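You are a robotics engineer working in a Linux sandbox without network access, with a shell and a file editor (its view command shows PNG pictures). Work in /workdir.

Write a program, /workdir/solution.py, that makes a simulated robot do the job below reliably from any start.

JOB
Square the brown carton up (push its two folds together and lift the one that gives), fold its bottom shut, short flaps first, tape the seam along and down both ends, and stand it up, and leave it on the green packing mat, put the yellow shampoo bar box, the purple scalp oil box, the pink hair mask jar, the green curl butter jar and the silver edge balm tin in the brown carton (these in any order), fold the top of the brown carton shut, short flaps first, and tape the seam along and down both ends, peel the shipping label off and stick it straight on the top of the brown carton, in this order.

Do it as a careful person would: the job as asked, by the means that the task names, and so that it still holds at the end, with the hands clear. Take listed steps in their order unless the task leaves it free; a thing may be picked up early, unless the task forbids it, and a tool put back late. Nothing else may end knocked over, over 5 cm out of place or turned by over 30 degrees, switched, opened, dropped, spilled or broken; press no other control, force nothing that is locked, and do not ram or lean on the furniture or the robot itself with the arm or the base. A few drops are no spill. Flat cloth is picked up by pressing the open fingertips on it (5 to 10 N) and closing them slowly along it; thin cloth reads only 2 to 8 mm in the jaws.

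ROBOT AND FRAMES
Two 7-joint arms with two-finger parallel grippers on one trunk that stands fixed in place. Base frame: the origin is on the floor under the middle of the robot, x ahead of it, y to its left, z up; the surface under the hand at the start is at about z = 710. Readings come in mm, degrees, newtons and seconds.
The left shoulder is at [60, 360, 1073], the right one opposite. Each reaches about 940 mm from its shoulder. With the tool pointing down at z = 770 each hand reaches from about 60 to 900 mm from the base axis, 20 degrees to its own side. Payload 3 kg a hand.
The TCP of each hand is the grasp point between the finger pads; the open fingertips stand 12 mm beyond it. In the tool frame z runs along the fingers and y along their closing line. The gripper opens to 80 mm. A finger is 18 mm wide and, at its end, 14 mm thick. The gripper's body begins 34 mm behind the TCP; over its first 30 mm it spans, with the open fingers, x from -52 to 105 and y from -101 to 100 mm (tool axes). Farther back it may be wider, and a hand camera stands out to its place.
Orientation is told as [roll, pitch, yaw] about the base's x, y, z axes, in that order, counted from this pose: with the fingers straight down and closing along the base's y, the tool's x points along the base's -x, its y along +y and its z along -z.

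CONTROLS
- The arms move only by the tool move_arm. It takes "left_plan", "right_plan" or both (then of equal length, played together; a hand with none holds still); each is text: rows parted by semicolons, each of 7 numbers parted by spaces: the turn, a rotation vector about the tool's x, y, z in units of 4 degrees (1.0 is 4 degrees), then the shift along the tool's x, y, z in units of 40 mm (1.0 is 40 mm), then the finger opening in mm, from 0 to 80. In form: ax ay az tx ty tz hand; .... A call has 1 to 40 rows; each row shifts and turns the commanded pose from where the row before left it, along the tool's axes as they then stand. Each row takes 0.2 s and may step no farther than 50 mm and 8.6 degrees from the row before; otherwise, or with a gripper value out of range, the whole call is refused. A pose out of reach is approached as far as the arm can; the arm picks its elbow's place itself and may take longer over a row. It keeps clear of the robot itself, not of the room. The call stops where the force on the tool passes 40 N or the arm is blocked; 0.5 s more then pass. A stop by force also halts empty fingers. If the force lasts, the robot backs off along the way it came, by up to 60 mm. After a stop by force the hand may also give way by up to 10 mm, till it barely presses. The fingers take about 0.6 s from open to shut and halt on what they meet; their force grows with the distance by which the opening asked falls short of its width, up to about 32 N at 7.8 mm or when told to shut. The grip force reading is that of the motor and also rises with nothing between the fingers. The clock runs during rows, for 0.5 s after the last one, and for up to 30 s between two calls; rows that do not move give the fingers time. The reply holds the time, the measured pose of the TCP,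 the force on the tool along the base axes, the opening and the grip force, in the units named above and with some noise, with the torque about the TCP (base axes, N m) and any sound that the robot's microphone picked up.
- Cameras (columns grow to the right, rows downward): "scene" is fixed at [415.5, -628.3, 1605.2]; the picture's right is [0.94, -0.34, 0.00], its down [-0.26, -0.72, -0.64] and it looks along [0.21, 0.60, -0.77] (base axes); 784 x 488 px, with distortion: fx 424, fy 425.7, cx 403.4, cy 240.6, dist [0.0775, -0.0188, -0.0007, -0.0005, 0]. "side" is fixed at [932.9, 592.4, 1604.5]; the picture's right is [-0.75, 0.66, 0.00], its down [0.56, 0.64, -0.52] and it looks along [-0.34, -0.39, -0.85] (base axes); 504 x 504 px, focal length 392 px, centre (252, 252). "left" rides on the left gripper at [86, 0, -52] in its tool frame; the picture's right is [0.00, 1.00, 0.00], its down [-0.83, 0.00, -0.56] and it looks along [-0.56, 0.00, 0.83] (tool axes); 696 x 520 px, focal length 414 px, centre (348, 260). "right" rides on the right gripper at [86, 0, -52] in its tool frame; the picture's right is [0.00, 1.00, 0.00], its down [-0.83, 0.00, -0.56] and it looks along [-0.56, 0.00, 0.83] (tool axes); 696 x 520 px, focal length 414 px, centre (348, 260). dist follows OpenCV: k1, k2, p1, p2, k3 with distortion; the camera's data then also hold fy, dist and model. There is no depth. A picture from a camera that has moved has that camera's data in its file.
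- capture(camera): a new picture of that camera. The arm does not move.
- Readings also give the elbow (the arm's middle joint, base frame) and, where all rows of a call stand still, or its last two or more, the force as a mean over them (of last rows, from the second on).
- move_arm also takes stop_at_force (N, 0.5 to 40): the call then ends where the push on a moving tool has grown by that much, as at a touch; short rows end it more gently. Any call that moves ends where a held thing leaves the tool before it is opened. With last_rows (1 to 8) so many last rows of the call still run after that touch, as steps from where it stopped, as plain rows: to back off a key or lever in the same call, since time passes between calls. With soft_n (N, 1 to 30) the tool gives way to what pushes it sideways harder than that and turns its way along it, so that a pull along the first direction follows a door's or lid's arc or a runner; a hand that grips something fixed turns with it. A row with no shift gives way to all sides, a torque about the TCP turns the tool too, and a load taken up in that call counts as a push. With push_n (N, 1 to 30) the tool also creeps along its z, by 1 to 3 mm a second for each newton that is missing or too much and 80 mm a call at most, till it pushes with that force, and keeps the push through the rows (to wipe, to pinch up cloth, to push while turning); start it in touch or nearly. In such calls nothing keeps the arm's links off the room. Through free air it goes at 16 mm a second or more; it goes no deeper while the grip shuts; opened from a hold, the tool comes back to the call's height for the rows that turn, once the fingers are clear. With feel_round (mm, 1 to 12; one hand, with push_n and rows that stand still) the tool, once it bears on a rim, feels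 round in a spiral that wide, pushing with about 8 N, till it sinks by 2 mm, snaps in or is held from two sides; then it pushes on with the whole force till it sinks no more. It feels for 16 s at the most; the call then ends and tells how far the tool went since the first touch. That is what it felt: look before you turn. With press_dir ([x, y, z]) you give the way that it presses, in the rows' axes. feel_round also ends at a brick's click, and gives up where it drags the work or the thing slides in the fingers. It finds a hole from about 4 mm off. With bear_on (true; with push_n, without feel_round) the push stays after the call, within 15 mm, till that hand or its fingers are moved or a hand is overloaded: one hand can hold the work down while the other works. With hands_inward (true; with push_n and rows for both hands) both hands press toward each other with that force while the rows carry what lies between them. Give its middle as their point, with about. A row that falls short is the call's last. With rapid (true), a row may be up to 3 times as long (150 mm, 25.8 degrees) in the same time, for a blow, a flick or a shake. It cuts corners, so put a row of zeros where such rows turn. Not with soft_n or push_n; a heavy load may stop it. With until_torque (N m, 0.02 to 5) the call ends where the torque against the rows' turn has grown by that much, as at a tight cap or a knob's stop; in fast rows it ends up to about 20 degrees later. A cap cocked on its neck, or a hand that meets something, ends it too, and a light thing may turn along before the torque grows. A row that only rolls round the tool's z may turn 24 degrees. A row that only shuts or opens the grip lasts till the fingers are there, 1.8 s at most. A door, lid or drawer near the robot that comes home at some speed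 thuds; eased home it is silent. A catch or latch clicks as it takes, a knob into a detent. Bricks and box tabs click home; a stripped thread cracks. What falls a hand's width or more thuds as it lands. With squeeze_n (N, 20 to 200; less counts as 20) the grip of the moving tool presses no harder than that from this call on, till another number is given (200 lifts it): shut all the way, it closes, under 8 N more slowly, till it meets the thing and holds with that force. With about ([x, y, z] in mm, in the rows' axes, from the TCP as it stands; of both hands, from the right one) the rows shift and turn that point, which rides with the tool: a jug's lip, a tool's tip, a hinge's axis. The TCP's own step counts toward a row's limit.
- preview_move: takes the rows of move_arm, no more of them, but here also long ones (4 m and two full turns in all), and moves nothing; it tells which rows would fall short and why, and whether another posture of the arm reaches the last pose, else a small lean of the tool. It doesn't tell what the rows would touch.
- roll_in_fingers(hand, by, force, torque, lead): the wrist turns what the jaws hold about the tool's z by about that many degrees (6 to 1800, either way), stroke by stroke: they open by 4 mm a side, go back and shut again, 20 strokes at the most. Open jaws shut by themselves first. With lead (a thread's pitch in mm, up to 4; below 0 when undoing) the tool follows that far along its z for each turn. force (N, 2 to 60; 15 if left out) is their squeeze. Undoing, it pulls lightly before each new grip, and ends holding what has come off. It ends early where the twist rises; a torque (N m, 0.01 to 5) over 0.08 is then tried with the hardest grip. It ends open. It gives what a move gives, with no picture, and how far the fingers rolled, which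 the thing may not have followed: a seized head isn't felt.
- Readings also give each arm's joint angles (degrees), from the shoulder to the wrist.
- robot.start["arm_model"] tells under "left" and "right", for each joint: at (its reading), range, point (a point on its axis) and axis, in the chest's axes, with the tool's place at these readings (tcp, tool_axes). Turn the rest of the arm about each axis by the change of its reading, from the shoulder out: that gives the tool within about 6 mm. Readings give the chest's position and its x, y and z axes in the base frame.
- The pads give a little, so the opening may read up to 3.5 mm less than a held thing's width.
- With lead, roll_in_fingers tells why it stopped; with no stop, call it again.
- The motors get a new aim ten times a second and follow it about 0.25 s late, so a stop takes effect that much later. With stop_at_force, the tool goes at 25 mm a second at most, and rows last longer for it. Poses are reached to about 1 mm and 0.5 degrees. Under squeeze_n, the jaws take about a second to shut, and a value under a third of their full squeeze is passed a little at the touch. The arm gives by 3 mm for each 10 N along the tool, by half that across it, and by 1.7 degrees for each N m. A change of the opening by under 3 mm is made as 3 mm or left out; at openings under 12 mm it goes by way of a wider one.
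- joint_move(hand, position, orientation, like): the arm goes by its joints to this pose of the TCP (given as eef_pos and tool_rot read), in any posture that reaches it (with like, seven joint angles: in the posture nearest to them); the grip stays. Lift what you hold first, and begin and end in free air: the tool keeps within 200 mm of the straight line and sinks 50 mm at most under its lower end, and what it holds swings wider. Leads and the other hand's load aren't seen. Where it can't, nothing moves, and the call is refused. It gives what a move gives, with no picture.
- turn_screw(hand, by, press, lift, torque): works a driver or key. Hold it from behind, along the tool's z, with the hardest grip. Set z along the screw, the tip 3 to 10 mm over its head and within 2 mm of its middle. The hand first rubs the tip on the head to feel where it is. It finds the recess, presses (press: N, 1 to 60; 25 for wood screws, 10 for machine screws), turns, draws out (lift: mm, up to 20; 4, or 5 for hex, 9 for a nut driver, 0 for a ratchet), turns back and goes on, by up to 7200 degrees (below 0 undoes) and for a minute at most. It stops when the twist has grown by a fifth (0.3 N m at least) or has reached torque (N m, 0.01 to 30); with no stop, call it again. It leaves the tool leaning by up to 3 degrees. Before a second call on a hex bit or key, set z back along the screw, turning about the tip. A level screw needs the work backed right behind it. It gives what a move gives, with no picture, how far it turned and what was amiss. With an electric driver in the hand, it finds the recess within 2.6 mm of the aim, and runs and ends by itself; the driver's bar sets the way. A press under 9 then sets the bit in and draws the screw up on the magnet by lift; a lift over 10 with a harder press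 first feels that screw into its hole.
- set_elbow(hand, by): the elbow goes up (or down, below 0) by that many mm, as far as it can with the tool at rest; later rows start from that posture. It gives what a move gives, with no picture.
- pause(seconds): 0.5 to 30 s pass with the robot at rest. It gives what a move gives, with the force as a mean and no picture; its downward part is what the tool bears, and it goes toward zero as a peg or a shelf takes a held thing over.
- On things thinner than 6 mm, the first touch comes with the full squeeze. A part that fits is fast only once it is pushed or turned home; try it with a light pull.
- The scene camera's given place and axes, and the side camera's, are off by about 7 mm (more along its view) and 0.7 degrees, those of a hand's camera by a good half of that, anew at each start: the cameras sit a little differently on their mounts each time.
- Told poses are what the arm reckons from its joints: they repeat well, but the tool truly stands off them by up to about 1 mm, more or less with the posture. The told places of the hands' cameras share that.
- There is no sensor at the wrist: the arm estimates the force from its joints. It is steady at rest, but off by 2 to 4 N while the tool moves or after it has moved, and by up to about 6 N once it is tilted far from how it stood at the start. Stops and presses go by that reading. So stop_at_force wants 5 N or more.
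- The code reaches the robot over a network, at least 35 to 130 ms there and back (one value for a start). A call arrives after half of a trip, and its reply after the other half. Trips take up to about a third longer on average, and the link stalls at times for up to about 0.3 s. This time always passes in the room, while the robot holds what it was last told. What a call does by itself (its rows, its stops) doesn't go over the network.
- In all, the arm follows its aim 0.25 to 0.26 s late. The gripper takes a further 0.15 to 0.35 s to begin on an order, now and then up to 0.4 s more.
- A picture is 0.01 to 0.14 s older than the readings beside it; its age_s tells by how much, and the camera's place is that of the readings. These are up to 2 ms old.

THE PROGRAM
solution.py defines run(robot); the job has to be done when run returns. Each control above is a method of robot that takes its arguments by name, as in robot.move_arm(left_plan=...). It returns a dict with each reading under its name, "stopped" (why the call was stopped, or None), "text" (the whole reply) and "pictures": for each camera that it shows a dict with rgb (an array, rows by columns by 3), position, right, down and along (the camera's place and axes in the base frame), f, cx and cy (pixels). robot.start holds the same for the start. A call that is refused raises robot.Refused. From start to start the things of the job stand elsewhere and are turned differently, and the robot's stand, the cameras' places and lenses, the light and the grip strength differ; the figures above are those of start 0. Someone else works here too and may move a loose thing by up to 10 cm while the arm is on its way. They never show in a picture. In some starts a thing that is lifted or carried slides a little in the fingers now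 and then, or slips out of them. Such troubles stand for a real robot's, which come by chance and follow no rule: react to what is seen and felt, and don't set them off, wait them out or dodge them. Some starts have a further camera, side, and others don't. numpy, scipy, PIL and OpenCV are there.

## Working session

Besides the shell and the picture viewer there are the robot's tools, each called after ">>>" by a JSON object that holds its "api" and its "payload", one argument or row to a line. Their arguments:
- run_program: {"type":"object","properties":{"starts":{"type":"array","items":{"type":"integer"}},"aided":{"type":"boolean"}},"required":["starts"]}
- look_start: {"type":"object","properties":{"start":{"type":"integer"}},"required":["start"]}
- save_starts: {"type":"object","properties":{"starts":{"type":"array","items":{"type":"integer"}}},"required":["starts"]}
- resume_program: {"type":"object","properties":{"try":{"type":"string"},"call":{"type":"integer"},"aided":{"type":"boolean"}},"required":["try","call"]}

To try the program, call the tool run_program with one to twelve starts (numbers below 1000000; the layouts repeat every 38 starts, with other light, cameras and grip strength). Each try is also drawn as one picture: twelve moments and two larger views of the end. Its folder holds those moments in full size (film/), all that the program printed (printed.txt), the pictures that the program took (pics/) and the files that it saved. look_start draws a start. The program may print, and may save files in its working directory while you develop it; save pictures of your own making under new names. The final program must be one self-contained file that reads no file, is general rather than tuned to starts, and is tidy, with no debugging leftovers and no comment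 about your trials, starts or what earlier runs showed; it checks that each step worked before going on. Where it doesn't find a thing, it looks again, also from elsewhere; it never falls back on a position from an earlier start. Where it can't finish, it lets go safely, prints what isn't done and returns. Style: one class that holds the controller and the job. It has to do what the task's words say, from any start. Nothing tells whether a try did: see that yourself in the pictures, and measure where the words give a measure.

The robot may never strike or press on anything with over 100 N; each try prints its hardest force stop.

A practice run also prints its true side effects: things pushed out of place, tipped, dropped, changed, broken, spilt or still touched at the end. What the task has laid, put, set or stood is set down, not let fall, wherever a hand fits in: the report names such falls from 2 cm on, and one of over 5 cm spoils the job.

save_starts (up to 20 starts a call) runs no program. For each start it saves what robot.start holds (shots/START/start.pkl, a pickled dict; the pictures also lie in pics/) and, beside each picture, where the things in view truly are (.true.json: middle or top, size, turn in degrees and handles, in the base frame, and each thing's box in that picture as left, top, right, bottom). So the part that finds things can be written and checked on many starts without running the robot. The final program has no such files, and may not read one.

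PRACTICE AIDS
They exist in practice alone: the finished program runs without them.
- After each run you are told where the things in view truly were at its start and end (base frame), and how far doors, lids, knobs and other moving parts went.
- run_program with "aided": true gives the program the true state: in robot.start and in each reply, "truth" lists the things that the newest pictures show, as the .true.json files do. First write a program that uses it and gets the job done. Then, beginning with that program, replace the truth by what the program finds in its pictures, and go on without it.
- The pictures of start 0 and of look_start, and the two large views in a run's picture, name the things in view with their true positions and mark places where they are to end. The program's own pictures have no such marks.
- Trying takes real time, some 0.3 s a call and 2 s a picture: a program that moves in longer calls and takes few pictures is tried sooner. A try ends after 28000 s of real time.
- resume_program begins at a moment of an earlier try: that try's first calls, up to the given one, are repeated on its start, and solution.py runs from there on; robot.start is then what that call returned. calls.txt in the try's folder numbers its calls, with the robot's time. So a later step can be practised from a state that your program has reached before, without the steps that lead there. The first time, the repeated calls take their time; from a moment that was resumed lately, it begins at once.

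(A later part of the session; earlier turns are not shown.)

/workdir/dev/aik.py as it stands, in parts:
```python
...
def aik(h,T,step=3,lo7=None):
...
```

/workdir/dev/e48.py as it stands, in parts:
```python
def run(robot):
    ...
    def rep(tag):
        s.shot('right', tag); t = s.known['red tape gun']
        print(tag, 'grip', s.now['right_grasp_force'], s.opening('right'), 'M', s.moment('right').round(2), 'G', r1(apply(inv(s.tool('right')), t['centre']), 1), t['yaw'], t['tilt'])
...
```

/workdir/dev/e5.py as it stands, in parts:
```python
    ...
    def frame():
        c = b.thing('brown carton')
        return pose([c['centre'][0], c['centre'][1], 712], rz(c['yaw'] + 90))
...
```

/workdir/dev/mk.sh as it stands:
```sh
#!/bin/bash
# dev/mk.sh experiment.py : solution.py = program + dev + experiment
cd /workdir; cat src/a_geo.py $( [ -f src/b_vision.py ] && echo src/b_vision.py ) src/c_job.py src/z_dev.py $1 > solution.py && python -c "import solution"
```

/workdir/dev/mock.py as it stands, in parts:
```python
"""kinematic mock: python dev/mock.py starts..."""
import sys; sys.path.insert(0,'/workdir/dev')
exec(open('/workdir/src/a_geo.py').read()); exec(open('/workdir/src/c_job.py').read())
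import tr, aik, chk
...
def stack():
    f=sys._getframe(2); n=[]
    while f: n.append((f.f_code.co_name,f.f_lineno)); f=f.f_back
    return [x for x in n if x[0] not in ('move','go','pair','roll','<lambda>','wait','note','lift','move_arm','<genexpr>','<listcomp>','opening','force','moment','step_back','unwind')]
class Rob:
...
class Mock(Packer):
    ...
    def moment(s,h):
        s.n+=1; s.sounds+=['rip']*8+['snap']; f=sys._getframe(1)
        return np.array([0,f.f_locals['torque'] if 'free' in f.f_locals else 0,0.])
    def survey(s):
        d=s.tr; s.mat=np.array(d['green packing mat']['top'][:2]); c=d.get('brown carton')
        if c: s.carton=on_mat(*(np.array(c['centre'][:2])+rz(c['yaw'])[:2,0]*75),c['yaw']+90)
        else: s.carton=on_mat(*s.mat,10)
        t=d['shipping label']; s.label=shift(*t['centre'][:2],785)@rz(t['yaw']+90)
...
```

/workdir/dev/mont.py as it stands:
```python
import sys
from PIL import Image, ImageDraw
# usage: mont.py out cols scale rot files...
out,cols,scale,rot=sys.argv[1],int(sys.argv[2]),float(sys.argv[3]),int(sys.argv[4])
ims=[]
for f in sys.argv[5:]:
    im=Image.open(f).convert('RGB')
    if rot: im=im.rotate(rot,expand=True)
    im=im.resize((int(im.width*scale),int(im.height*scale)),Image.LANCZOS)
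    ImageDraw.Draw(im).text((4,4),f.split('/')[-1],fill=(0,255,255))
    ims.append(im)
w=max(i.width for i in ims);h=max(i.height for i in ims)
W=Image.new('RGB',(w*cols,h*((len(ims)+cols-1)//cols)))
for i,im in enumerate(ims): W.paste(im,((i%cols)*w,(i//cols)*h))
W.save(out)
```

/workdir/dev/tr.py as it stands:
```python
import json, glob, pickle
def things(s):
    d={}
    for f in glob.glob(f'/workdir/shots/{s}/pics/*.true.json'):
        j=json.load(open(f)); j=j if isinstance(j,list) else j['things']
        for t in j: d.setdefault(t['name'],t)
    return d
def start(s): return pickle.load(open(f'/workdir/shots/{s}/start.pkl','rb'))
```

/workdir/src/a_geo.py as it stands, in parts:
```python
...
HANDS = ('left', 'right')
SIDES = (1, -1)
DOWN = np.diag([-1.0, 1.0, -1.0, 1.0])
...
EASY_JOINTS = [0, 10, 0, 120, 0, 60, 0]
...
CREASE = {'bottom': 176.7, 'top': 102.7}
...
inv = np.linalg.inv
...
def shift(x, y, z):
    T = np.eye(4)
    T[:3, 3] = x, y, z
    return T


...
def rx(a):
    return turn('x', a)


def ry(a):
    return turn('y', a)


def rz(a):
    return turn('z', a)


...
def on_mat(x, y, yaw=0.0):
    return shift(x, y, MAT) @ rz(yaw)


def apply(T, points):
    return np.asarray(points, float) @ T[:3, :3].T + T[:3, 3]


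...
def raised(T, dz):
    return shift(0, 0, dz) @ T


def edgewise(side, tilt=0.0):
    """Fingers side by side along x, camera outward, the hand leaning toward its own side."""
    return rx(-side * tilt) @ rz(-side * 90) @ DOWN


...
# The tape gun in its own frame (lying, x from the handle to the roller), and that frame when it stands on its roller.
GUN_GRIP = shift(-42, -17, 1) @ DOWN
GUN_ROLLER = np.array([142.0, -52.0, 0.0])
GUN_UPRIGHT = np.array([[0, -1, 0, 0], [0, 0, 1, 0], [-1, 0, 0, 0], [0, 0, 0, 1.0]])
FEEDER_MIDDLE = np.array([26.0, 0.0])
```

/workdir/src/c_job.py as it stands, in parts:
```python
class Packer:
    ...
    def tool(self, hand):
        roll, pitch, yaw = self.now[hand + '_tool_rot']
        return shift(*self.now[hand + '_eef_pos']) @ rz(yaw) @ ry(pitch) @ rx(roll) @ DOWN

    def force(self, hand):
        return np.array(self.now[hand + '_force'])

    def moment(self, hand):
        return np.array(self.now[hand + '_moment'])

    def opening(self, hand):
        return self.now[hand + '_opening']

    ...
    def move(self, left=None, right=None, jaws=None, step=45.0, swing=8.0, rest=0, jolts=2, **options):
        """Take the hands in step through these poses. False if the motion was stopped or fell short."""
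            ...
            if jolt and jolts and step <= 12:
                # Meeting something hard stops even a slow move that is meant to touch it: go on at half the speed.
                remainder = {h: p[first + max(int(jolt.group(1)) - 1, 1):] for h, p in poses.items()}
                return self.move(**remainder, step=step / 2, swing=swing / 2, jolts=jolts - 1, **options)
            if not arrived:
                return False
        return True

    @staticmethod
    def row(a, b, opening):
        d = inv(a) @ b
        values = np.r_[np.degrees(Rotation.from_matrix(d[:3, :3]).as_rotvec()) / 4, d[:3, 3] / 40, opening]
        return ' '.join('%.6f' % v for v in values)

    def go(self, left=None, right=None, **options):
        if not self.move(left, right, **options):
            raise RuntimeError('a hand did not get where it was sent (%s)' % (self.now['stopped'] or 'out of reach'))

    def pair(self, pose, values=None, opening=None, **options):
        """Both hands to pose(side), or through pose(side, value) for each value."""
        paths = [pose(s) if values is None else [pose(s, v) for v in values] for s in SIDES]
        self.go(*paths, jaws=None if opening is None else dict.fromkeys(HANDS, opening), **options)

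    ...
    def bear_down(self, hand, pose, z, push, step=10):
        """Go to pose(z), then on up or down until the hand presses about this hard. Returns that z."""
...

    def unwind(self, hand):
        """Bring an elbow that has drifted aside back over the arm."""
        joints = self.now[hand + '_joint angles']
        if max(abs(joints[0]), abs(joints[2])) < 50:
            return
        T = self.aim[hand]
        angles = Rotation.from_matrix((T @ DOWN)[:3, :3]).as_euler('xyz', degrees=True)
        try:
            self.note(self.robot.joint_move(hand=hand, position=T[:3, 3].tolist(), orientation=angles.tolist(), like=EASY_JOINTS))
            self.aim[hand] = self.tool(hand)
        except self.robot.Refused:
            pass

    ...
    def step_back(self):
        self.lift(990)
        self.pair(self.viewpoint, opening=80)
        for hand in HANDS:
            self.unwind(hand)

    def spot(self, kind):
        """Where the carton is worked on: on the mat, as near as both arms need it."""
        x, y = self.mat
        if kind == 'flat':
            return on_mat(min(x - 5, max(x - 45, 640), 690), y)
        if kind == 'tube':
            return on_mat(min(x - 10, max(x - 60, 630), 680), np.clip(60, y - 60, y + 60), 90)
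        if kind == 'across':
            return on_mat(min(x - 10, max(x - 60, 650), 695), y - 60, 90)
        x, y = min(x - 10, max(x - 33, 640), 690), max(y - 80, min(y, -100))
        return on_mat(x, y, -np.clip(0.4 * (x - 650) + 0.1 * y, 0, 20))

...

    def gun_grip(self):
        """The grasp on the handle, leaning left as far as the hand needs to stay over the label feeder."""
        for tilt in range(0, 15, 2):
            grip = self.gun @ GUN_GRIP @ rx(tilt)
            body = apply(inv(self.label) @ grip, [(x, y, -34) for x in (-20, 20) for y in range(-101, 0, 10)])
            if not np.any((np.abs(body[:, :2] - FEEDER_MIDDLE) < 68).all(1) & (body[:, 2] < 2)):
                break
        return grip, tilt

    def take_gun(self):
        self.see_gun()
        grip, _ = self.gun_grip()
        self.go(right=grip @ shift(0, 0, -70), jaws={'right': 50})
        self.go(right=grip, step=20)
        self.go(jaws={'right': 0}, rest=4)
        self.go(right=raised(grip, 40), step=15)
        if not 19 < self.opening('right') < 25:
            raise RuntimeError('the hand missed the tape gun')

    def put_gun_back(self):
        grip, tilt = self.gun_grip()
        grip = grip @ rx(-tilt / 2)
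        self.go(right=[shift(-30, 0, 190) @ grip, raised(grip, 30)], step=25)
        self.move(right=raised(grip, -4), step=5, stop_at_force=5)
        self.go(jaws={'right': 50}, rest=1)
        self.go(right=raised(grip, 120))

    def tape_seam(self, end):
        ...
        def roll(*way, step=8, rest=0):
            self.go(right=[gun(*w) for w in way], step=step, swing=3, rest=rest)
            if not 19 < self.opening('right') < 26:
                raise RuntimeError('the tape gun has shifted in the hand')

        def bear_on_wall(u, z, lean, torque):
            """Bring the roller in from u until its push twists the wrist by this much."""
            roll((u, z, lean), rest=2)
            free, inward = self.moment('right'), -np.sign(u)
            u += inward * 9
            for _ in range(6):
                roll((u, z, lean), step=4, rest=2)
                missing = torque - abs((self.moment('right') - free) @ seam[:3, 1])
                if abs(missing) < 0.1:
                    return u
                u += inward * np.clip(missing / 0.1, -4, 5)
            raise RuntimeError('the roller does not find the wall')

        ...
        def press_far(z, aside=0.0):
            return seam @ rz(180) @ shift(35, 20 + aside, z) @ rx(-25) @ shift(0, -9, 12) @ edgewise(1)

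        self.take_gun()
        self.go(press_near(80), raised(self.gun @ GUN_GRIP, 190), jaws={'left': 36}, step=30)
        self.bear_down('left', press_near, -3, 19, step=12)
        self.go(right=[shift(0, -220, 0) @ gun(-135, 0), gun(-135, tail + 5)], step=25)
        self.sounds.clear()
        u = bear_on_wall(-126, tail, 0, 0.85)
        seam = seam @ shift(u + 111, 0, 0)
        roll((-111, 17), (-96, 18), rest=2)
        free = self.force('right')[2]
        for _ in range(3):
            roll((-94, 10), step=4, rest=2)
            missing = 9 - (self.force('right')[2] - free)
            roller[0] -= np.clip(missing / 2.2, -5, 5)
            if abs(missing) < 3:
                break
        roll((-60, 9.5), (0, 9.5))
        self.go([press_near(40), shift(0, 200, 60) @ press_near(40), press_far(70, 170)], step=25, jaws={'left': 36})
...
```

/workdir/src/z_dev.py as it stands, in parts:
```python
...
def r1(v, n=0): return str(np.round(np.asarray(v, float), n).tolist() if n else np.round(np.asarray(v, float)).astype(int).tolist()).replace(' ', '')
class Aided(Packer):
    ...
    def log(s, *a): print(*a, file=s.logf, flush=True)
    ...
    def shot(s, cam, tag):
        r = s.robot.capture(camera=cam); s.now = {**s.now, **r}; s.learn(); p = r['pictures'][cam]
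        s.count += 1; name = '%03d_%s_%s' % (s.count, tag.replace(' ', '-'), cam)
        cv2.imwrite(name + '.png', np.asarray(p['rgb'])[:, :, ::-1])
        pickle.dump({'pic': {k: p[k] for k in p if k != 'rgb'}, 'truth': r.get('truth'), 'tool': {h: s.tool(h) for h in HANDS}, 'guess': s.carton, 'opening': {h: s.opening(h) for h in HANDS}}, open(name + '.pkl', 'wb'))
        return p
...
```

```bash
cd /workdir
cat > dev/e49.py <<'E'
def run(robot):
    s = Aided(robot); s.label = shift(641, -317, 785) @ rz(2); s.carton = on_mat(673.5, 76, -18)
    t = s.known['red tape gun']; s.gun = shift(*t['centre'][:2], 739) @ rz(t['yaw'])
    H = shift(-38, -17, 0) @ DOWN; G = H @ ry(-17)
    grip = s.gun @ H @ rx(16) @ ry(-16)
    def rep(tag):
        t = s.known['red tape gun']
        print(tag, s.opening('right'), 'M %.2f F %.1f' % ((s.moment('right') - M0) @ seam[:3, 1], (s.force('right') - F0) @ seam[:3, 0]), 'G', r1(apply(inv(s.tool('right')), t['centre']), 1), t['tilt'], len(s.sounds))
    seam = s.carton @ shift(0, 0, CREASE['bottom']) @ rz(180); M0 = F0 = 0
    def gun(u, z, lean=0.0): return seam @ shift(u, 0, z) @ GUN_UPRIGHT @ rz(lean) @ shift(*-GUN_ROLLER) @ G
    def press_near(z): return seam @ shift(89, 0, z) @ ry(25) @ shift(-9, 0, 12) @ rz(180) @ DOWN
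    s.go(right=grip @ shift(0, 0, -70), jaws={'right': 50}); s.go(right=grip, step=20)
    s.go(jaws={'right': 0}, rest=4); rep('shut')
    s.go(right=raised(grip, 40), step=15); rep('up')
    s.go(press_near(80), raised(s.gun @ G, 190), jaws={'left': 36}, step=30); rep('top'); s.shot('right', 'held')
    s.bear_down('left', press_near, -3, 19, step=12)
    s.go(right=[shift(0, -220, 0) @ gun(-135, 0), gun(-135, -40)], step=25); s.shot('right', 'held')
    s.go(right=gun(-126, -45), step=8, rest=2); M0 = s.moment('right'); F0 = s.force('right'); rep('free')
    for u in np.arange(-120, -100, 2.0):
        s.go(right=gun(u, -45), step=4, rest=2); rep(u)
    s.shot('right', 'held')
E
dev/mk.sh dev/e49.py; grep -h "bear_on_wall" runs/06[124]_start*/log.txt | sed 's/  */ /g; s/ \[[^|]*| / /; s/C\[.*G\[[^ ]* t[0-9]*//' | awk '{print $2,$4,$5,$6,$7,$8}' | awk -F'[ :]' '{printf "%s %s %s %s%s\n", $2,$4,$5,$8,$9}' | tr '\n' ';' | cut -c1-2200
```

```text
525 M0.11 o21.8 ;529 M-0.26 o21.8 ;529 M-0.71 o22.1 rip;525 M0.41 o21.8 ;529 M0.98 o22.1 rip;529 M1.01 o22.1 ;525 M0.04 o21.8 ;529 M-0.48 o21.8 ;529 M-0.79 o21.8 rip;525 M-0.3 o22.0 ;529 M-0.4 o22.0 ;529 M-0.91 o22.0 rip;529 M-1.03 o22.0 ;529 M-1.07 o22.0 ;525 M0.01 o22.0 ;529 M0.33 o22.0 ;529 M0.56 o22.2 rip;529 M0.55 o22.2 ;529 M0.52 o22.5 ;529 M0.51 o22.5 rip;529 M0.64 o23.0 ;525 M0.31 o21.8 ;529 M-0.05 o21.8 ;529 M-0.52 o21.8 rip;525 M0.5 o21.8 ;529 M1.17 o22.1 rip;549 M0.16 o21.8 ;553 M-0.14 o21.8 ;553 M-0.62 o21.8 rip;549 M0.29 o21.8 ;553 M1.1 o22.1 rip;553 M0.99 o22.1 ;549 M0.09 o21.8 ;553 M0.04 o21.8 ;553 M-0.5 o21.8 rip;553 M-0.66 o22.1 ;549 M0.37 o21.8 ;553 M0.95 o22.1 rip;553 M1.01 o22.1 ;549 M-0.01 o21.8 ;553 M-0.44 o21.8 ;553 M-0.64 o21.8 rip;553 M-0.8 o21.8 ;549 M0.19 o21.8 ;553 M0.72 o21.8 ;553 M0.78 o21.8 rip;553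 M0.88 o21.8 ;549 M0.0 o21.8 ;553 M-0.25 o21.8 ;553 M-0.84 o21.8 rip;549 M0.18 o21.8 ;553 M0.87 o21.8 rip;556 M0.08 o22.0 ;560 M-0.54 o22.0 ;560 M-0.62 o22.1 ;560 M-0.63 o22.1 ;560 M-0.63 o22.2 ;560 M-0.66 o22.4 ;560 M-0.57 o22.6 ;556 M-0.35 o22.0 ;560 M-0.65 o22.0 ;560 M-1.01 o22.0 rip;560 M-1.07 o22.2 ;560 M-1.11 o22.2 ;556 M-0.01 o22.0 ;560 M0.11 o22.0 ;560 M0.3 o22.0 rip;560 M0.6 o22.5 ;556 M-0.09 o22.0 ;560 M-0.62 o22.0 ;560 M-0.97 o22.0 rip;556 M0.26 o22.0 ;560 M0.95 o22.0 rip;556 M-0.25 o22.0 ;560 M-0.46 o22.0 ;560 M-1.11 o22.0 rip;556 M0.02 o22.0 ;560 M0.62 o22.0 rip;560 M0.89 o22.0 ;560 M0.4 o22.0 ;560 M1.0 o22.0 ;560 M0.59 o22.0 ;560 M0.76 o22.0 ;556 M0.28 o21.8 ;560 M-0.22 o21.8 ;560 M-0.5 o21.8 rip;556 M0.51 o21.8 ;560 M1.07 o21.8 rip;560 M1.15 o22.1 ;556 M0.22 o22.0 ;560 M-0.19 o22.0 ;560 M-0.66 o22.0 rip;556 M0.41 o22.0 ;560 M0.98 o22.1 rip;560 M1.14 o22.1 ;
```

>>> {"api": "resume_program", "payload": {
  "try": "064_start11",
  "call": 75,
  "aided": true
}}

```text
start 11: the program ran to its end; ended at 172 s after 22 calls; force stops 0; side effects: pk carton back bottom is still touched; pk carton front bottom is still touched; pk gun is still touched; picture: runs/066_start11/film.png
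truly, at the start (base frame, mm): brown carton middle [722.0, 176.0, 714.0], turned -116.0 degrees; green packing mat top [710.0, 155.0, 712.0], turned -90.0 degrees; yellow shampoo bar box middle [657.0, 536.0, 725.0], turned 37.0 degrees; brown carton inside top [682.0, 196.0, 790.0], turned -116.0 degrees; purple scalp oil box middle [824.0, 467.0, 727.0], turned -113.0 degrees; pink hair mask jar middle [517.0, 131.0, 731.0], turned -83.0 degrees; green curl butter jar middle [460.0, 267.0, 731.0], turned -23.0 degrees; silver edge balm tin middle [713.0, 447.0, 724.0], turned 171.0 degrees; shipping label middle [641.0, -317.0, 785.0], turned -88.0 degrees; brown carton right bottom flap middle [566.0, 52.0, 716.0], turned to -0.0 degrees (shut 90.0, open 0.0); brown carton back bottom flap middle [576.0, 81.0, 723.0], turned to 0.0 degrees (shut 90.0, open 0.0); brown carton right wall middle [642.0, 15.0, 716.0], turned to 2.0 degrees (shut 90.0, open 0.0); brown carton back wall middle [655.0, 42.0, 723.0], turned to 178.0 degrees (shut 90.0, open 0.0); brown carton right top flap middle [718.0, -23.0, 716.0], turned to -0.0 degrees (shut 90.0, open 0.0); brown carton back top flap middle [735.0, 2.0, 723.0], turned to 0.0 degrees (shut 90.0, open 0.0); label feeder middle [667.0, -316.0, 747.0], turned -88.0 degrees
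truly, at the end (base frame, mm): brown carton middle [650.0, 6.0, 839.0], turned -18.0 degrees; green packing mat top [710.0, 155.0, 712.0], turned -90.0 degrees; yellow shampoo bar box middle [657.0, 536.0, 725.0], turned 37.0 degrees; brown carton inside top [674.0, 79.0, 883.0], turned -18.0 degrees; purple scalp oil box middle [824.0, 467.0, 727.0], turned -113.0 degrees; pink hair mask jar middle [506.0, 130.0, 731.0], turned -81.0 degrees; green curl butter jar middle [460.0, 267.0, 731.0], turned -23.0 degrees; silver edge balm tin middle [713.0, 447.0, 724.0], turned 171.0 degrees; shipping label middle [641.0, -317.0, 785.0], turned -88.0 degrees; brown carton left bottom flap middle [611.0, 98.0, 885.0], turned to 90.1 degrees (shut 90.0, open 0.0); red tape gun middle [824.0, 26.0, 986.0], turned -16.0 degrees; brown carton left wall middle [576.0, 111.0, 838.0], turned to 87.4 degrees (shut 90.0, open 0.0); brown carton front bottom flap middle [662.0, 42.0, 889.0], turned to 90.3 degrees (shut 90.0, open 0.0); brown carton back bottom flap middle [692.0, 113.0, 889.0], turned to 90.3 degrees (shut 90.0, open 0.0); brown carton back wall middle [704.0, 150.0, 839.0], turned to 92.6 degrees (shut 90.0, open 0.0); brown carton left top flap middle [576.0, 111.0, 753.0], turned to 0.0 degrees (shut 90.0, open 0.0)
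truly, parts that move: brown carton right bottom flap turns from 90 (shut) to 0 (open) degrees: -0 at the start, -0 to 90 on the way, 90 at the end; brown carton back bottom flap turns from 90 (shut) to 0 (open) degrees: 0 at the start, 0 to 90.3 on the way, 90.3 at the end; brown carton right wall turns from 90 (shut) to 0 (open) degrees: 2 at the start, 2 to 87.4 on the way, 87.4 at the end; brown carton back wall turns from 90 (shut) to 0 (open) degrees: 178 at the start, 92.6 to 178 on the way, 92.6 at the end; brown carton right top flap turns from 90 (shut) to 0 (open) degrees: -0 at the start, -0 to -0 on the way, -0 at the end; brown carton back top flap turns from 90 (shut) to 0 (open) degrees: 0 at the start, 0 to 0 on the way, 0 at the end; brown carton front bottom flap turns from 90 (shut) to 0 (open) degrees: 51.4 at the start, 51.4 to 90.3 on the way, 90.3 at the end; brown carton left bottom flap turns from 90 (shut) to 0 (open) degrees: 89.8 at the start, 89.8 to 90.1 on the way, 90.1 at the end
shut 25.0 M 0.45 F 1.2 G [-37.5,18.3,7.2] 7 0
up 22.0 M 0.11 F 1.7 G [-36.6,17.5,12.2] 16 0
top 22.0 M 0.02 F 1.8 G [-36.7,17.5,12.0] 1 0
free 22.0 M 0.00 F 0.0 G [-36.6,17.0,12.1] 91 0
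-120.0 22.0 M 0.55 F -1.9 G [-36.7,17.3,12.5] 91 0
-118.0 22.0 M 0.69 F -2.2 G [-37.3,17.5,11.9] 91 0
-116.0 22.1 M 0.72 F -1.2 G [-36.5,17.6,11.6] 91 0
-114.0 22.3 M 0.63 F -1.2 G [-36.3,18.4,12.1] 91 0
-112.0 22.6 M 0.66 F -1.6 G [-36.4,18.3,11.3] 91 1
-110.0 22.7 M 0.76 F -1.3 G [-36.3,19.2,11.8] 91 1
-108.0 22.9 M 0.70 F -2.2 G [-36.2,19.4,11.1] 91 1
-106.0 23.2 M 0.79 F -2.3 G [-36.4,19.8,11.7] 90 1
-104.0 23.2 M 0.80 F -2.0 G [-36.2,19.3,12.0] 90 1
-102.0 23.5 M 0.83 F -2.9 G [-36.5,20.7,12.0] 90 1
```

```bash
cd /workdir && python - <<'E'
import re
for r in '062_start0 062_start1 064_start28 064_start8 064_start19 064_start20'.split():
    o=[]
    for l in open(f'runs/{r}/log.txt'):
        m=re.match(r' *\d+ (tape_seam|bear_on_wall|put_gun_back):(\d+)',l)
        if not m: continue
        if m[1]=='put_gun_back':
            if o: print(r[4:],' '.join(o)); o=[]
            continue
        n=l.count('rip'); op=float(re.findall(r' o([\d.]+)',l)[1])
        o.append(('w' if m[1][0]=='b' else '')+(str(n) if n else '.')+('S' if 'snap' in l else '')+('(%.1f)'%op if op>22.15 else ''))
E
grep -n "roll(" src/c_job.py | cut -c1-110
```

```text
start0 . . w. w. w1 1 1 2 . 4 . 1 w. w1 w. 1 . . .S . .
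start0 . . w. w. w1 w. 1 . 1 3 . 4 1 . w. w1 w. 1 . . .S . .
start1 . . w. w. w1 w. 2 . 2 . 5 . 1 w. w. w1 w. 1 . . .S . .
start1 . . w. w. w1 1 1 2 . 4 . . w. w1 1 . . .S . .
start28 . . w. w. w1 2 . 2 . 5 . 1 w. w1 w. 1 . . .S . .
start8 . . w. w. w1 1 1 . 2 . 4 . 1 w. w1 w. 1(22.3) .(22.3) .S(22.3) . .
start19 . . w. w. w1 w.(22.2) w.(22.2) 1 1 2 . 5 . 1 w. w. w1 w.(22.5) 1(22.5) .(22.5) .S(22.5) .(22.5) .(22.5)
start20 . . w. w. w1 1 1 2 . 5 . 1 w. w1 1 . . .S . .
start20 . . w. w. w1 2 . 2 . 4 1 . w. w1 w. w. w. w. w. 1 . . .S . .
367:        def roll(*way, step=8, rest=0):
374:            roll((u, z, lean), rest=2)
378:                roll((u, z, lean), step=4, rest=2)
398:        roll((-111, 17), (-96, 18), rest=2)
401:            roll((-94, 10), step=4, rest=2)
406:        roll((-60, 9.5), (0, 9.5))
408:        roll((30, 9.5, 10), (60, 9.5, 22), (90, 9.5, 35))
411:        roll((104, 9.5, 42), (114, 8, 46), (122, 2, 50))
413:        roll((u, tail, 52))
417:            roll((u, tail, lean))
418:        roll((u + 18, tail + 2, lean), (165, tail + 15, lean))
```

```bash
cd /workdir && ls runs/066_start11/*.png; python dev/mont.py v/a.png 2 0.85 0 runs/066_start11/00[13]_held_right.png runs/065_start11/003_top0_right.png runs/065_start11/011_top2_right.png
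```

```text
runs/066_start11/001_held_right.png
runs/066_start11/002_held_right.png
runs/066_start11/003_held_right.png
runs/066_start11/film.png
```

View /workdir/v/a.png

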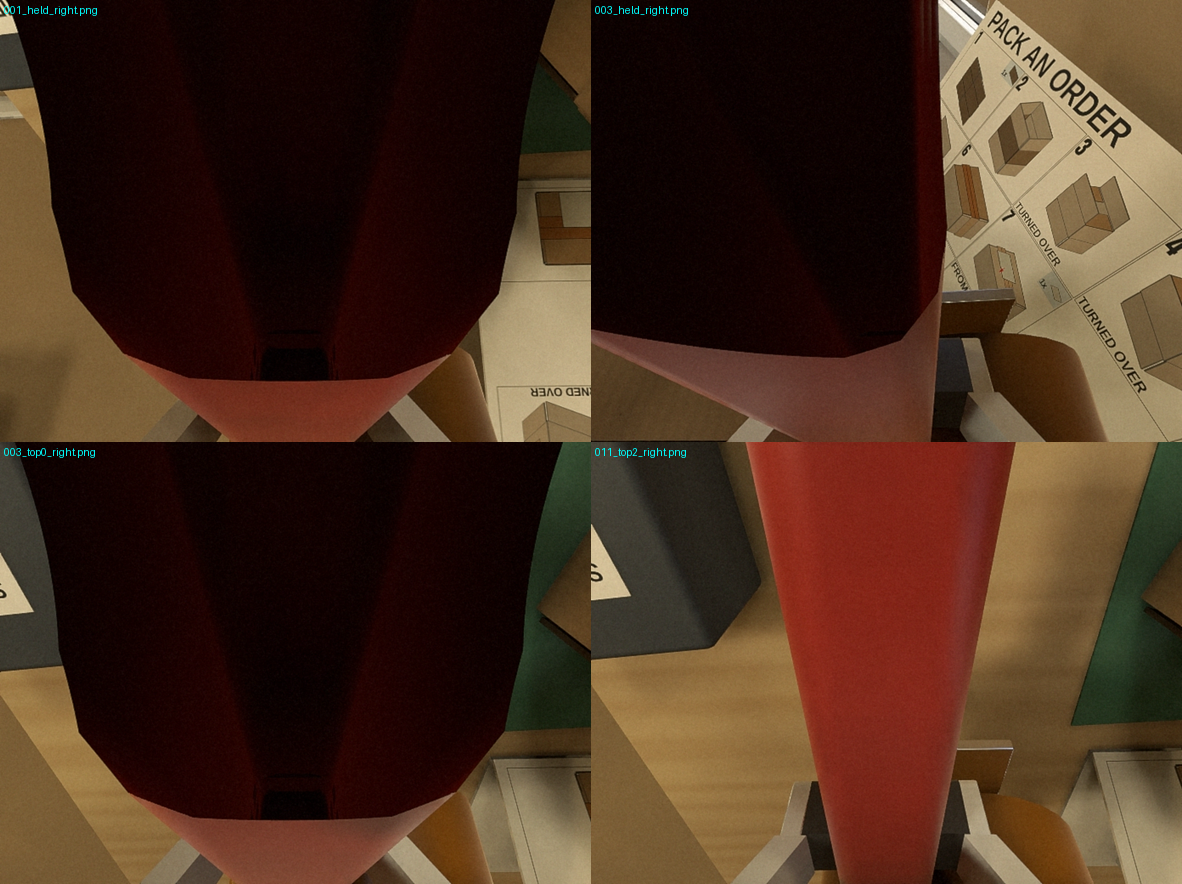

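```bash
cd /workdir && python - <<'E'
p='src/c_job.py'; s=open(p).read()
def rep(a,b,n=1):
    global s
    assert s.count(a)==n,(a,s.count(a)); s=s.replace(a,b)
a=s.index("        def bear_on_wall("); b=s.index("        def press_near(z):")
s=s[:a]+'''        def bear_on_wall(u, z, lean):
            """Bring the roller in from u until the tape is heard to take hold, and a little more."""
            inward = -np.sign(u)
            roll((u, z, lean))
            rips = self.sounds.count('rip')
            for depth in range(9, 28, 3):
                roll((u + inward * depth, z, lean), step=4, rest=1)
                if self.sounds.count('rip') > rips:
                    return u + inward * (depth + 2)
            raise RuntimeError('the tape does not take hold on the wall')

'''+s[b:]
rep("""        u = bear_on_wall(-126, tail, 0, 0.85)
        seam = seam @ shift(u + 111, 0, 0)
        roll((-111, 17), (-96, 18), rest=2)
""","""        u = bear_on_wall(-126, tail, 0)
        roll((u, tail), (u, 17), (-96, 18), rest=2)
""")
rep("""        roll((104, 9.5, 42), (114, 8, 46), (122, 2, 50))
        u = bear_on_wall(125, -12, 52, 0.7)
        roll((u, tail, 52))
        for lean in (48, 45, 42, 39, 36):""","""        roll((104, 9.5, 44), (115, 8, 50), (124, 2, 56))
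        u = bear_on_wall(127, -12, 60)
        roll((u, -12, 60), (u, tail, 60))
        for lean in (48, 45, 42, 39, 36):""")
a=s.index("    def gun_grip(self):"); b=s.index("    def take_gun(self):")
s=s[:a]+'''    def gun_grip(self, share=1.0):
        """The grasp on the handle, tilted left as far as the hand needs to stay over the label feeder, or a share of that."""
        def tilted(tilt):
            return self.gun @ GUN_HANDLE @ rx(-tilt) @ inv(GUN_HANDLE) @ GUN_GRIP @ ry(1)

        for tilt in range(0, 21, 2):
            body = apply(inv(self.label) @ tilted(tilt), [(x, y, -34) for x in (-20, 20) for y in range(-101, 0, 10)])
            if not np.any((np.abs(body[:, :2] - FEEDER_MIDDLE) < 68).all(1) & (body[:, 2] < 2)):
                break
        return tilted(tilt * share)

'''+s[b:]
rep("grip, _ = self.gun_grip()","grip = self.gun_grip()")
rep("        grip, tilt = self.gun_grip()\n        grip = grip @ rx(-tilt / 2)\n","        grip = self.gun_grip(0.7)\n")
open(p,'w').write(s)
p='src/a_geo.py'; s=open(p).read()
rep("GUN_GRIP = shift(-42, -17, 1) @ DOWN\n","# The hand leans back until the handle lies against its camera, so that the gun cannot droop in the jaws.\nGUN_HANDLE = shift(-39, -17, 0)\nGUN_GRIP = GUN_HANDLE @ DOWN @ ry(-17.5)\n")
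open(p,'w').write(s)
p='dev/mock.py'; s=open(p).read()
rep("""        s.n+=1; s.sounds+=['rip']*8+['snap']; f=sys._getframe(1)
        return np.array([0,f.f_locals['torque'] if 'free' in f.f_locals else 0,0.])
""","""        return np.zeros(3)
    def note(s,r):
        super().note(r); s.sounds+=['rip','snap']
""")
open(p,'w').write(s)
E
python - <<'E'
import sys; sys.path.insert(0,'/workdir/dev')
from mock import *
m=Mock(Rob(11),11); m.survey(); m.gun=shift(777,-163,739)@rz(-4); print(m.gun_grip()[:3,2].round(2))
E
python dev/mock.py 0 1 4 7 8 11 19 21 30 | cut -c1-150
```

```text
[ 0.26 -0.28 -0.92]
restage silver tin [-115.  172.] -89.99999999999999 (np.float64(17.51432987741066), np.int64(75), 13.0, 0)
restage pink jar [  3. 292.] -119.99999999999999 (np.float64(20.0), np.int64(0), 13.0, 0)
t 597.3999999999994
LR fold_longs:317 0(5) 1(5) 4(5) 7(5) 8(5) 11(5) 19(5) 21(5) 30(5)
LR fold_longs:327 0(5) 1(5) 4(5) 7(5) 8(5) 11(5) 19(5) 21(5) 30(5)
r tape_seam:409 1(-1) 11(-1)
r tape_seam:409 JUMP 1(0)
r bear_on_wall:376<tape_seam 1(-1) 7(3) 11(-1)
r bear_on_wall:379<tape_seam 1(-1) 11(-1)
r tape_seam:411 1(-1) 11(-1)
r tape_seam:416 1(-1) 11(-1)
r tape_seam:417 1(-1) 4(1) 11(-1) 19(2) 21(1) 30(1)
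r stick_label:624 JUMP 1(0) 11(0)
LR stick_label:629 1(9)
LR stick_label:630 1(10)
r tape_seam:417 JUMP 4(0) 19(0) 21(0) 30(0)
r stick_label:631 JUMP 7(0) 19(0) 21(0)
r stick_label:620 JUMP 8(0)
r see_carton:54 8(3)
r see_carton:54 JUMP 8(0)
```

```bash
cd /workdir && cat > dev/t2.py <<'E'
import sys; sys.path.insert(0,'/workdir/dev')
from mock import *
def mg(T):
    A,m=aik.aik('right',T,4); kk=(np.abs(A[:,0])<110)&(np.abs(A[:,2])<110)
    return '%3.0f'%(m[kk].max() if kk.any() else -1)
for x,y in ((690,75),(677,75),(677,25),(660,75),(640,75),(640,-25),(600,75),(600,-25),(600,-100)):
  o=[]
  for yaw in (0,-7,-14,-20):
    r=[]
    for end in ('bottom','top'):
        seam=on_mat(x,y,yaw)@shift(0,0,CREASE[end])@rz(180)
        gun=lambda u,z,lean=0: seam@shift(u,0,z)@GUN_UPRIGHT@rz(lean)@shift(*-GUN_ROLLER)@GUN_GRIP
        r.append([float(mg(gun(*w))) for w in ((-135,-40),(115,-45,52),(115,-45,60),(160,-30,42))])
    o.append(' '.join('%3.0f'%v for v in np.min(r,0)))
  print(x,y,' | '.join(o))
E
python dev/t2.py
```

```text
690 75  -1  33  28  34 |  -1  18  13  18 |  24   4  -1   4 |  34  -1  -1  -1
677 75  -1  31  26  32 |  13  16  11  16 |  31   2  -1   2 |  39  -1  -1  -1
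677 25  -1  35  31  34 |  25  21  17  22 |  36   7   2   7 |  44  -1  -1  -1
660 75  -1  29  24  29 |  26  14   9  14 |  37  -1  -1  -1 |  44  -1  -1  -1
640 75  21  26  21  26 |  35  11   6  11 |  44  -1  -1  -1 |  49  -1  -1  -1
640 -25  35  28  25  26 |  44  23  19  22 |  48   8   3   8 |  55  -1  -1  -1
600 75  39  20  16  20 |  43   5   1   5 |  54  -1  -1  -1 |  57  -1  -1  -1
600 -25  49  22  19  20 |  55  17  13  17 |  52   2  -1   2 |  55  -1  -1  -1
600 -100  52  19  17  18 |  54  16  14  14 |  60  12  10  11 |  54   0  -1   1
```

```bash
cd /workdir && python - <<'E'
p='src/c_job.py'; s=open(p).read()
def rep(a,b,n=1):
    global s
    assert s.count(a)==n,(a,s.count(a)); s=s.replace(a,b)
rep("max(x - 33, 640), 690), max(y - 80","max(x - 33, 640), 672), max(y - 80")
rep("-np.clip(0.4 * (x - 650) + 0.1 * y, 0, 20))","-np.clip(0.18 * (x - 640) + 0.035 * y, 0, 8.5))")
rep("""        roll((u + 18, tail + 2, lean), (165, tail + 15, lean))
        self.go([press_far(60), press_far(120, 200)], [gun(165, 40, lean), shift(70, -170, 40) @ gun(165, 40, lean)], step=25)
""","""        roll((135, tail + 2, lean), (145, tail + 20, lean))
        self.go([press_far(60), press_far(120, 200)], [gun(145, 25, lean), shift(30, -190, 0) @ gun(130, 30, 20)], step=25)
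""")
rep("shift(-30, 0, 190) @ grip","shift(-30, 0, 160) @ grip")
a=s.index("    def unwind(self, hand):"); b=s.index("    @staticmethod\n    def parking")
s=s[:a]+'''    def travel(self, left=None, right=None, **options):
        """Through free air to these poses. An arm that falls short, or whose elbow has drifted, goes on by its joints."""
        self.move(left, right, **options)
        for hand, T in zip(HANDS, (left, right)):
            joints = self.now[hand + '_joint angles']
            if T is None or (np.allclose(self.aim[hand], T) and max(abs(joints[0]), abs(joints[2])) < 50):
                continue
            angles = Rotation.from_matrix((T @ DOWN)[:3, :3]).as_euler('xyz', degrees=True)
            try:
                self.note(self.robot.joint_move(hand=hand, position=T[:3, 3].tolist(), orientation=angles.tolist(), like=EASY_JOINTS))
                self.aim[hand] = self.tool(hand)
            except self.robot.Refused:
                pass

'''+s[b:]
rep("""        self.pair(self.viewpoint, opening=80)
        for hand in HANDS:
            self.unwind(hand)
""","""        self.travel(*map(self.viewpoint, SIDES), jaws=dict.fromkeys(HANDS, 80))
""")
open(p,'w').write(s)
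p='dev/mock.py'; s=open(p).read()
rep("'unwind')","'unwind','travel')")
open(p,'w').write(s)
E
cat > dev/t2.py <<'E'
import sys; sys.path.insert(0,'/workdir/dev')
from mock import *
def mg(T):
    A,m=aik.aik('right',T,4); kk=(np.abs(A[:,0])<75)&(np.abs(A[:,2])<75)
    if not kk.any(): return ' --'
    i=np.where(kk,m,-9).argmax(); return '%3.0f(%4.0f)'%(m[i],A[i,4])
def lt(frame,x,z,tilt,e): return frame@shift(x,0,z)@ry(tilt-90)@shift(0,0,12)@edgewise(e)
for name,pts,ts in (('feed',((479,-404),(511,-519),(507,-291),(561,-364),(624,-432),(651,-298),(706,-417),(800,-300)),(55,62,67)),('top',((600,-133),(600,-58),(600,42),(640,-58),(640,42),(672,42)),(45,50,55,60))):
  for x,y in pts:
    F=shift(x,y,785 if name=='feed' else 817)
    print(name,x,y,' | '.join(' '.join(mg(lt(F,-68 if name=='feed' else -60,-16 if name=='feed' else 20,t,e)) for t in ts) for e in (1,-1)))
E
python dev/t2.py; grep "stick_label" -A0 runs/064_start20/log.txt | wc -l; sed -n 1,25p dev/aik.py | head -40
```

```text
feed 479 -404  10(-154)  17(-147)  21(-142) |   3(-161)   4( 160)  18( 146)
feed 511 -519  25(-139)  29(-135)  32(-130) |  17(-147)  19(-131)  21( 143)
feed 507 -291  17( 147)  22( 141)  26( 138) |  17( 147)  22( 141)  26( 138)
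feed 561 -364  15(-149)  29(-135)  33(-131) |  15( 149)  29( 135)  33( 130)
feed 624 -432  28(-136)  40(-124)  42(-112) |  27(-137)  40( 124)  42( 113)
feed 651 -298  30( 134)  44(-120)  44(-106) |  30( 134)  44( 120)  45( 106)
feed 706 -417  35(-129)  53(-111)  46( -93) |  35( 129)  48( 111)  47(  99)
feed 800 -300  44(-111)  41( -81)  48( -70) |  48( 112)  41( -81)  49(  71)
top 600 -133  36( 127)  41( 123)  41( 112)  39(  97) |  36( 127)  41( 123)  41( 112)  39(  97)
top 600 -58  46( 114)  46( 105)  45(  97)  44( 104) |  46( 114)  46( 105)  45(  97)  44( 104)
top 600 42  54( 103)  54( 100)  52(  99)  44(  78) |  54( 103)  54( 100)  55(  99)  56(  78)
top 640 -58  51( 113)  50( 106)  50(  99)  40( 101) |  51( 113)  50( 106)  50(  99)  50( 101)
top 640 42  60( 102)  56(  97)  48(  91)  40(  98) |  60( 102)  60(  97)  61(  91)  61(  82)
top 672 42  60( 102)  52(  95)  40(  72)  36(  96) |  62( 102)  61(  95)  54(  72)  59(  69)
18
import numpy as np
LO={'left':np.array([-164,-99,-164,6,-164,-33,-209.]),'right':np.array([-164,-99,-164,6,-164,-33,-119.])}
HI={'left':np.array([164,99,164,174,164,179,119.]),'right':np.array([164,99,164,174,164,179,209.])}
SH={'left':np.array([60,360,1073.2]),'right':np.array([60,-360,1073.2])}
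def dot(a,b): return (a*b).sum(-1)
def ang(a,b,n): return np.degrees(np.arctan2(dot(np.cross(a,b),n),dot(a,b)))
def aik(h,T,step=3,lo7=None):
    q7=np.arange(LO[h][6],HI[h][6],step); c,s=np.cos(np.radians(q7))[:,None],np.sin(np.radians(q7))[:,None]
    x,y,z=T[:3,0],T[:3,1],T[:3,2]
    e=-c*x-s*y; a6=-s*x+c*y
    W=T[:3,3]-207*z-88*e; d=SH[h]-W; L=np.linalg.norm(d,axis=1); d=d/L[:,None]
    A,B=326.6,392.8
    with np.errstate(invalid='ignore'):
        gam=np.arccos((B*B+L*L-A*A)/(2*B*L))+np.arctan2(82.5,384)
        q4=np.pi-np.arccos((A*A+B*B-L*L)/(2*A*B))+np.arctan2(82.5,384)+np.arctan2(82.5,316)
        p,r=-d@z,-dot(d,e); base=np.arctan2(r,p); off=np.arccos(np.cos(gam)/np.hypot(p,r))
    out=[]
    for sg in (1,-1):
        q6=(base+sg*off+np.pi/2)%(2*np.pi)-np.pi/2
        f=np.cos(q6)[:,None]*z+np.sin(q6)[:,None]*e
        a4=np.cross(f,d); a4/=np.linalg.norm(a4,axis=1)[:,None]
        q5=ang(a4,a6,-f)
        u=np.cos(q4)[:,None]*f-np.sin(q4)[:,None]*np.cross(a4,f)
        for s2 in (1,-1):
            q2=s2*np.arccos(u[:,2]); q1=-np.arctan2(s2*u[:,1],s2*u[:,0])
```

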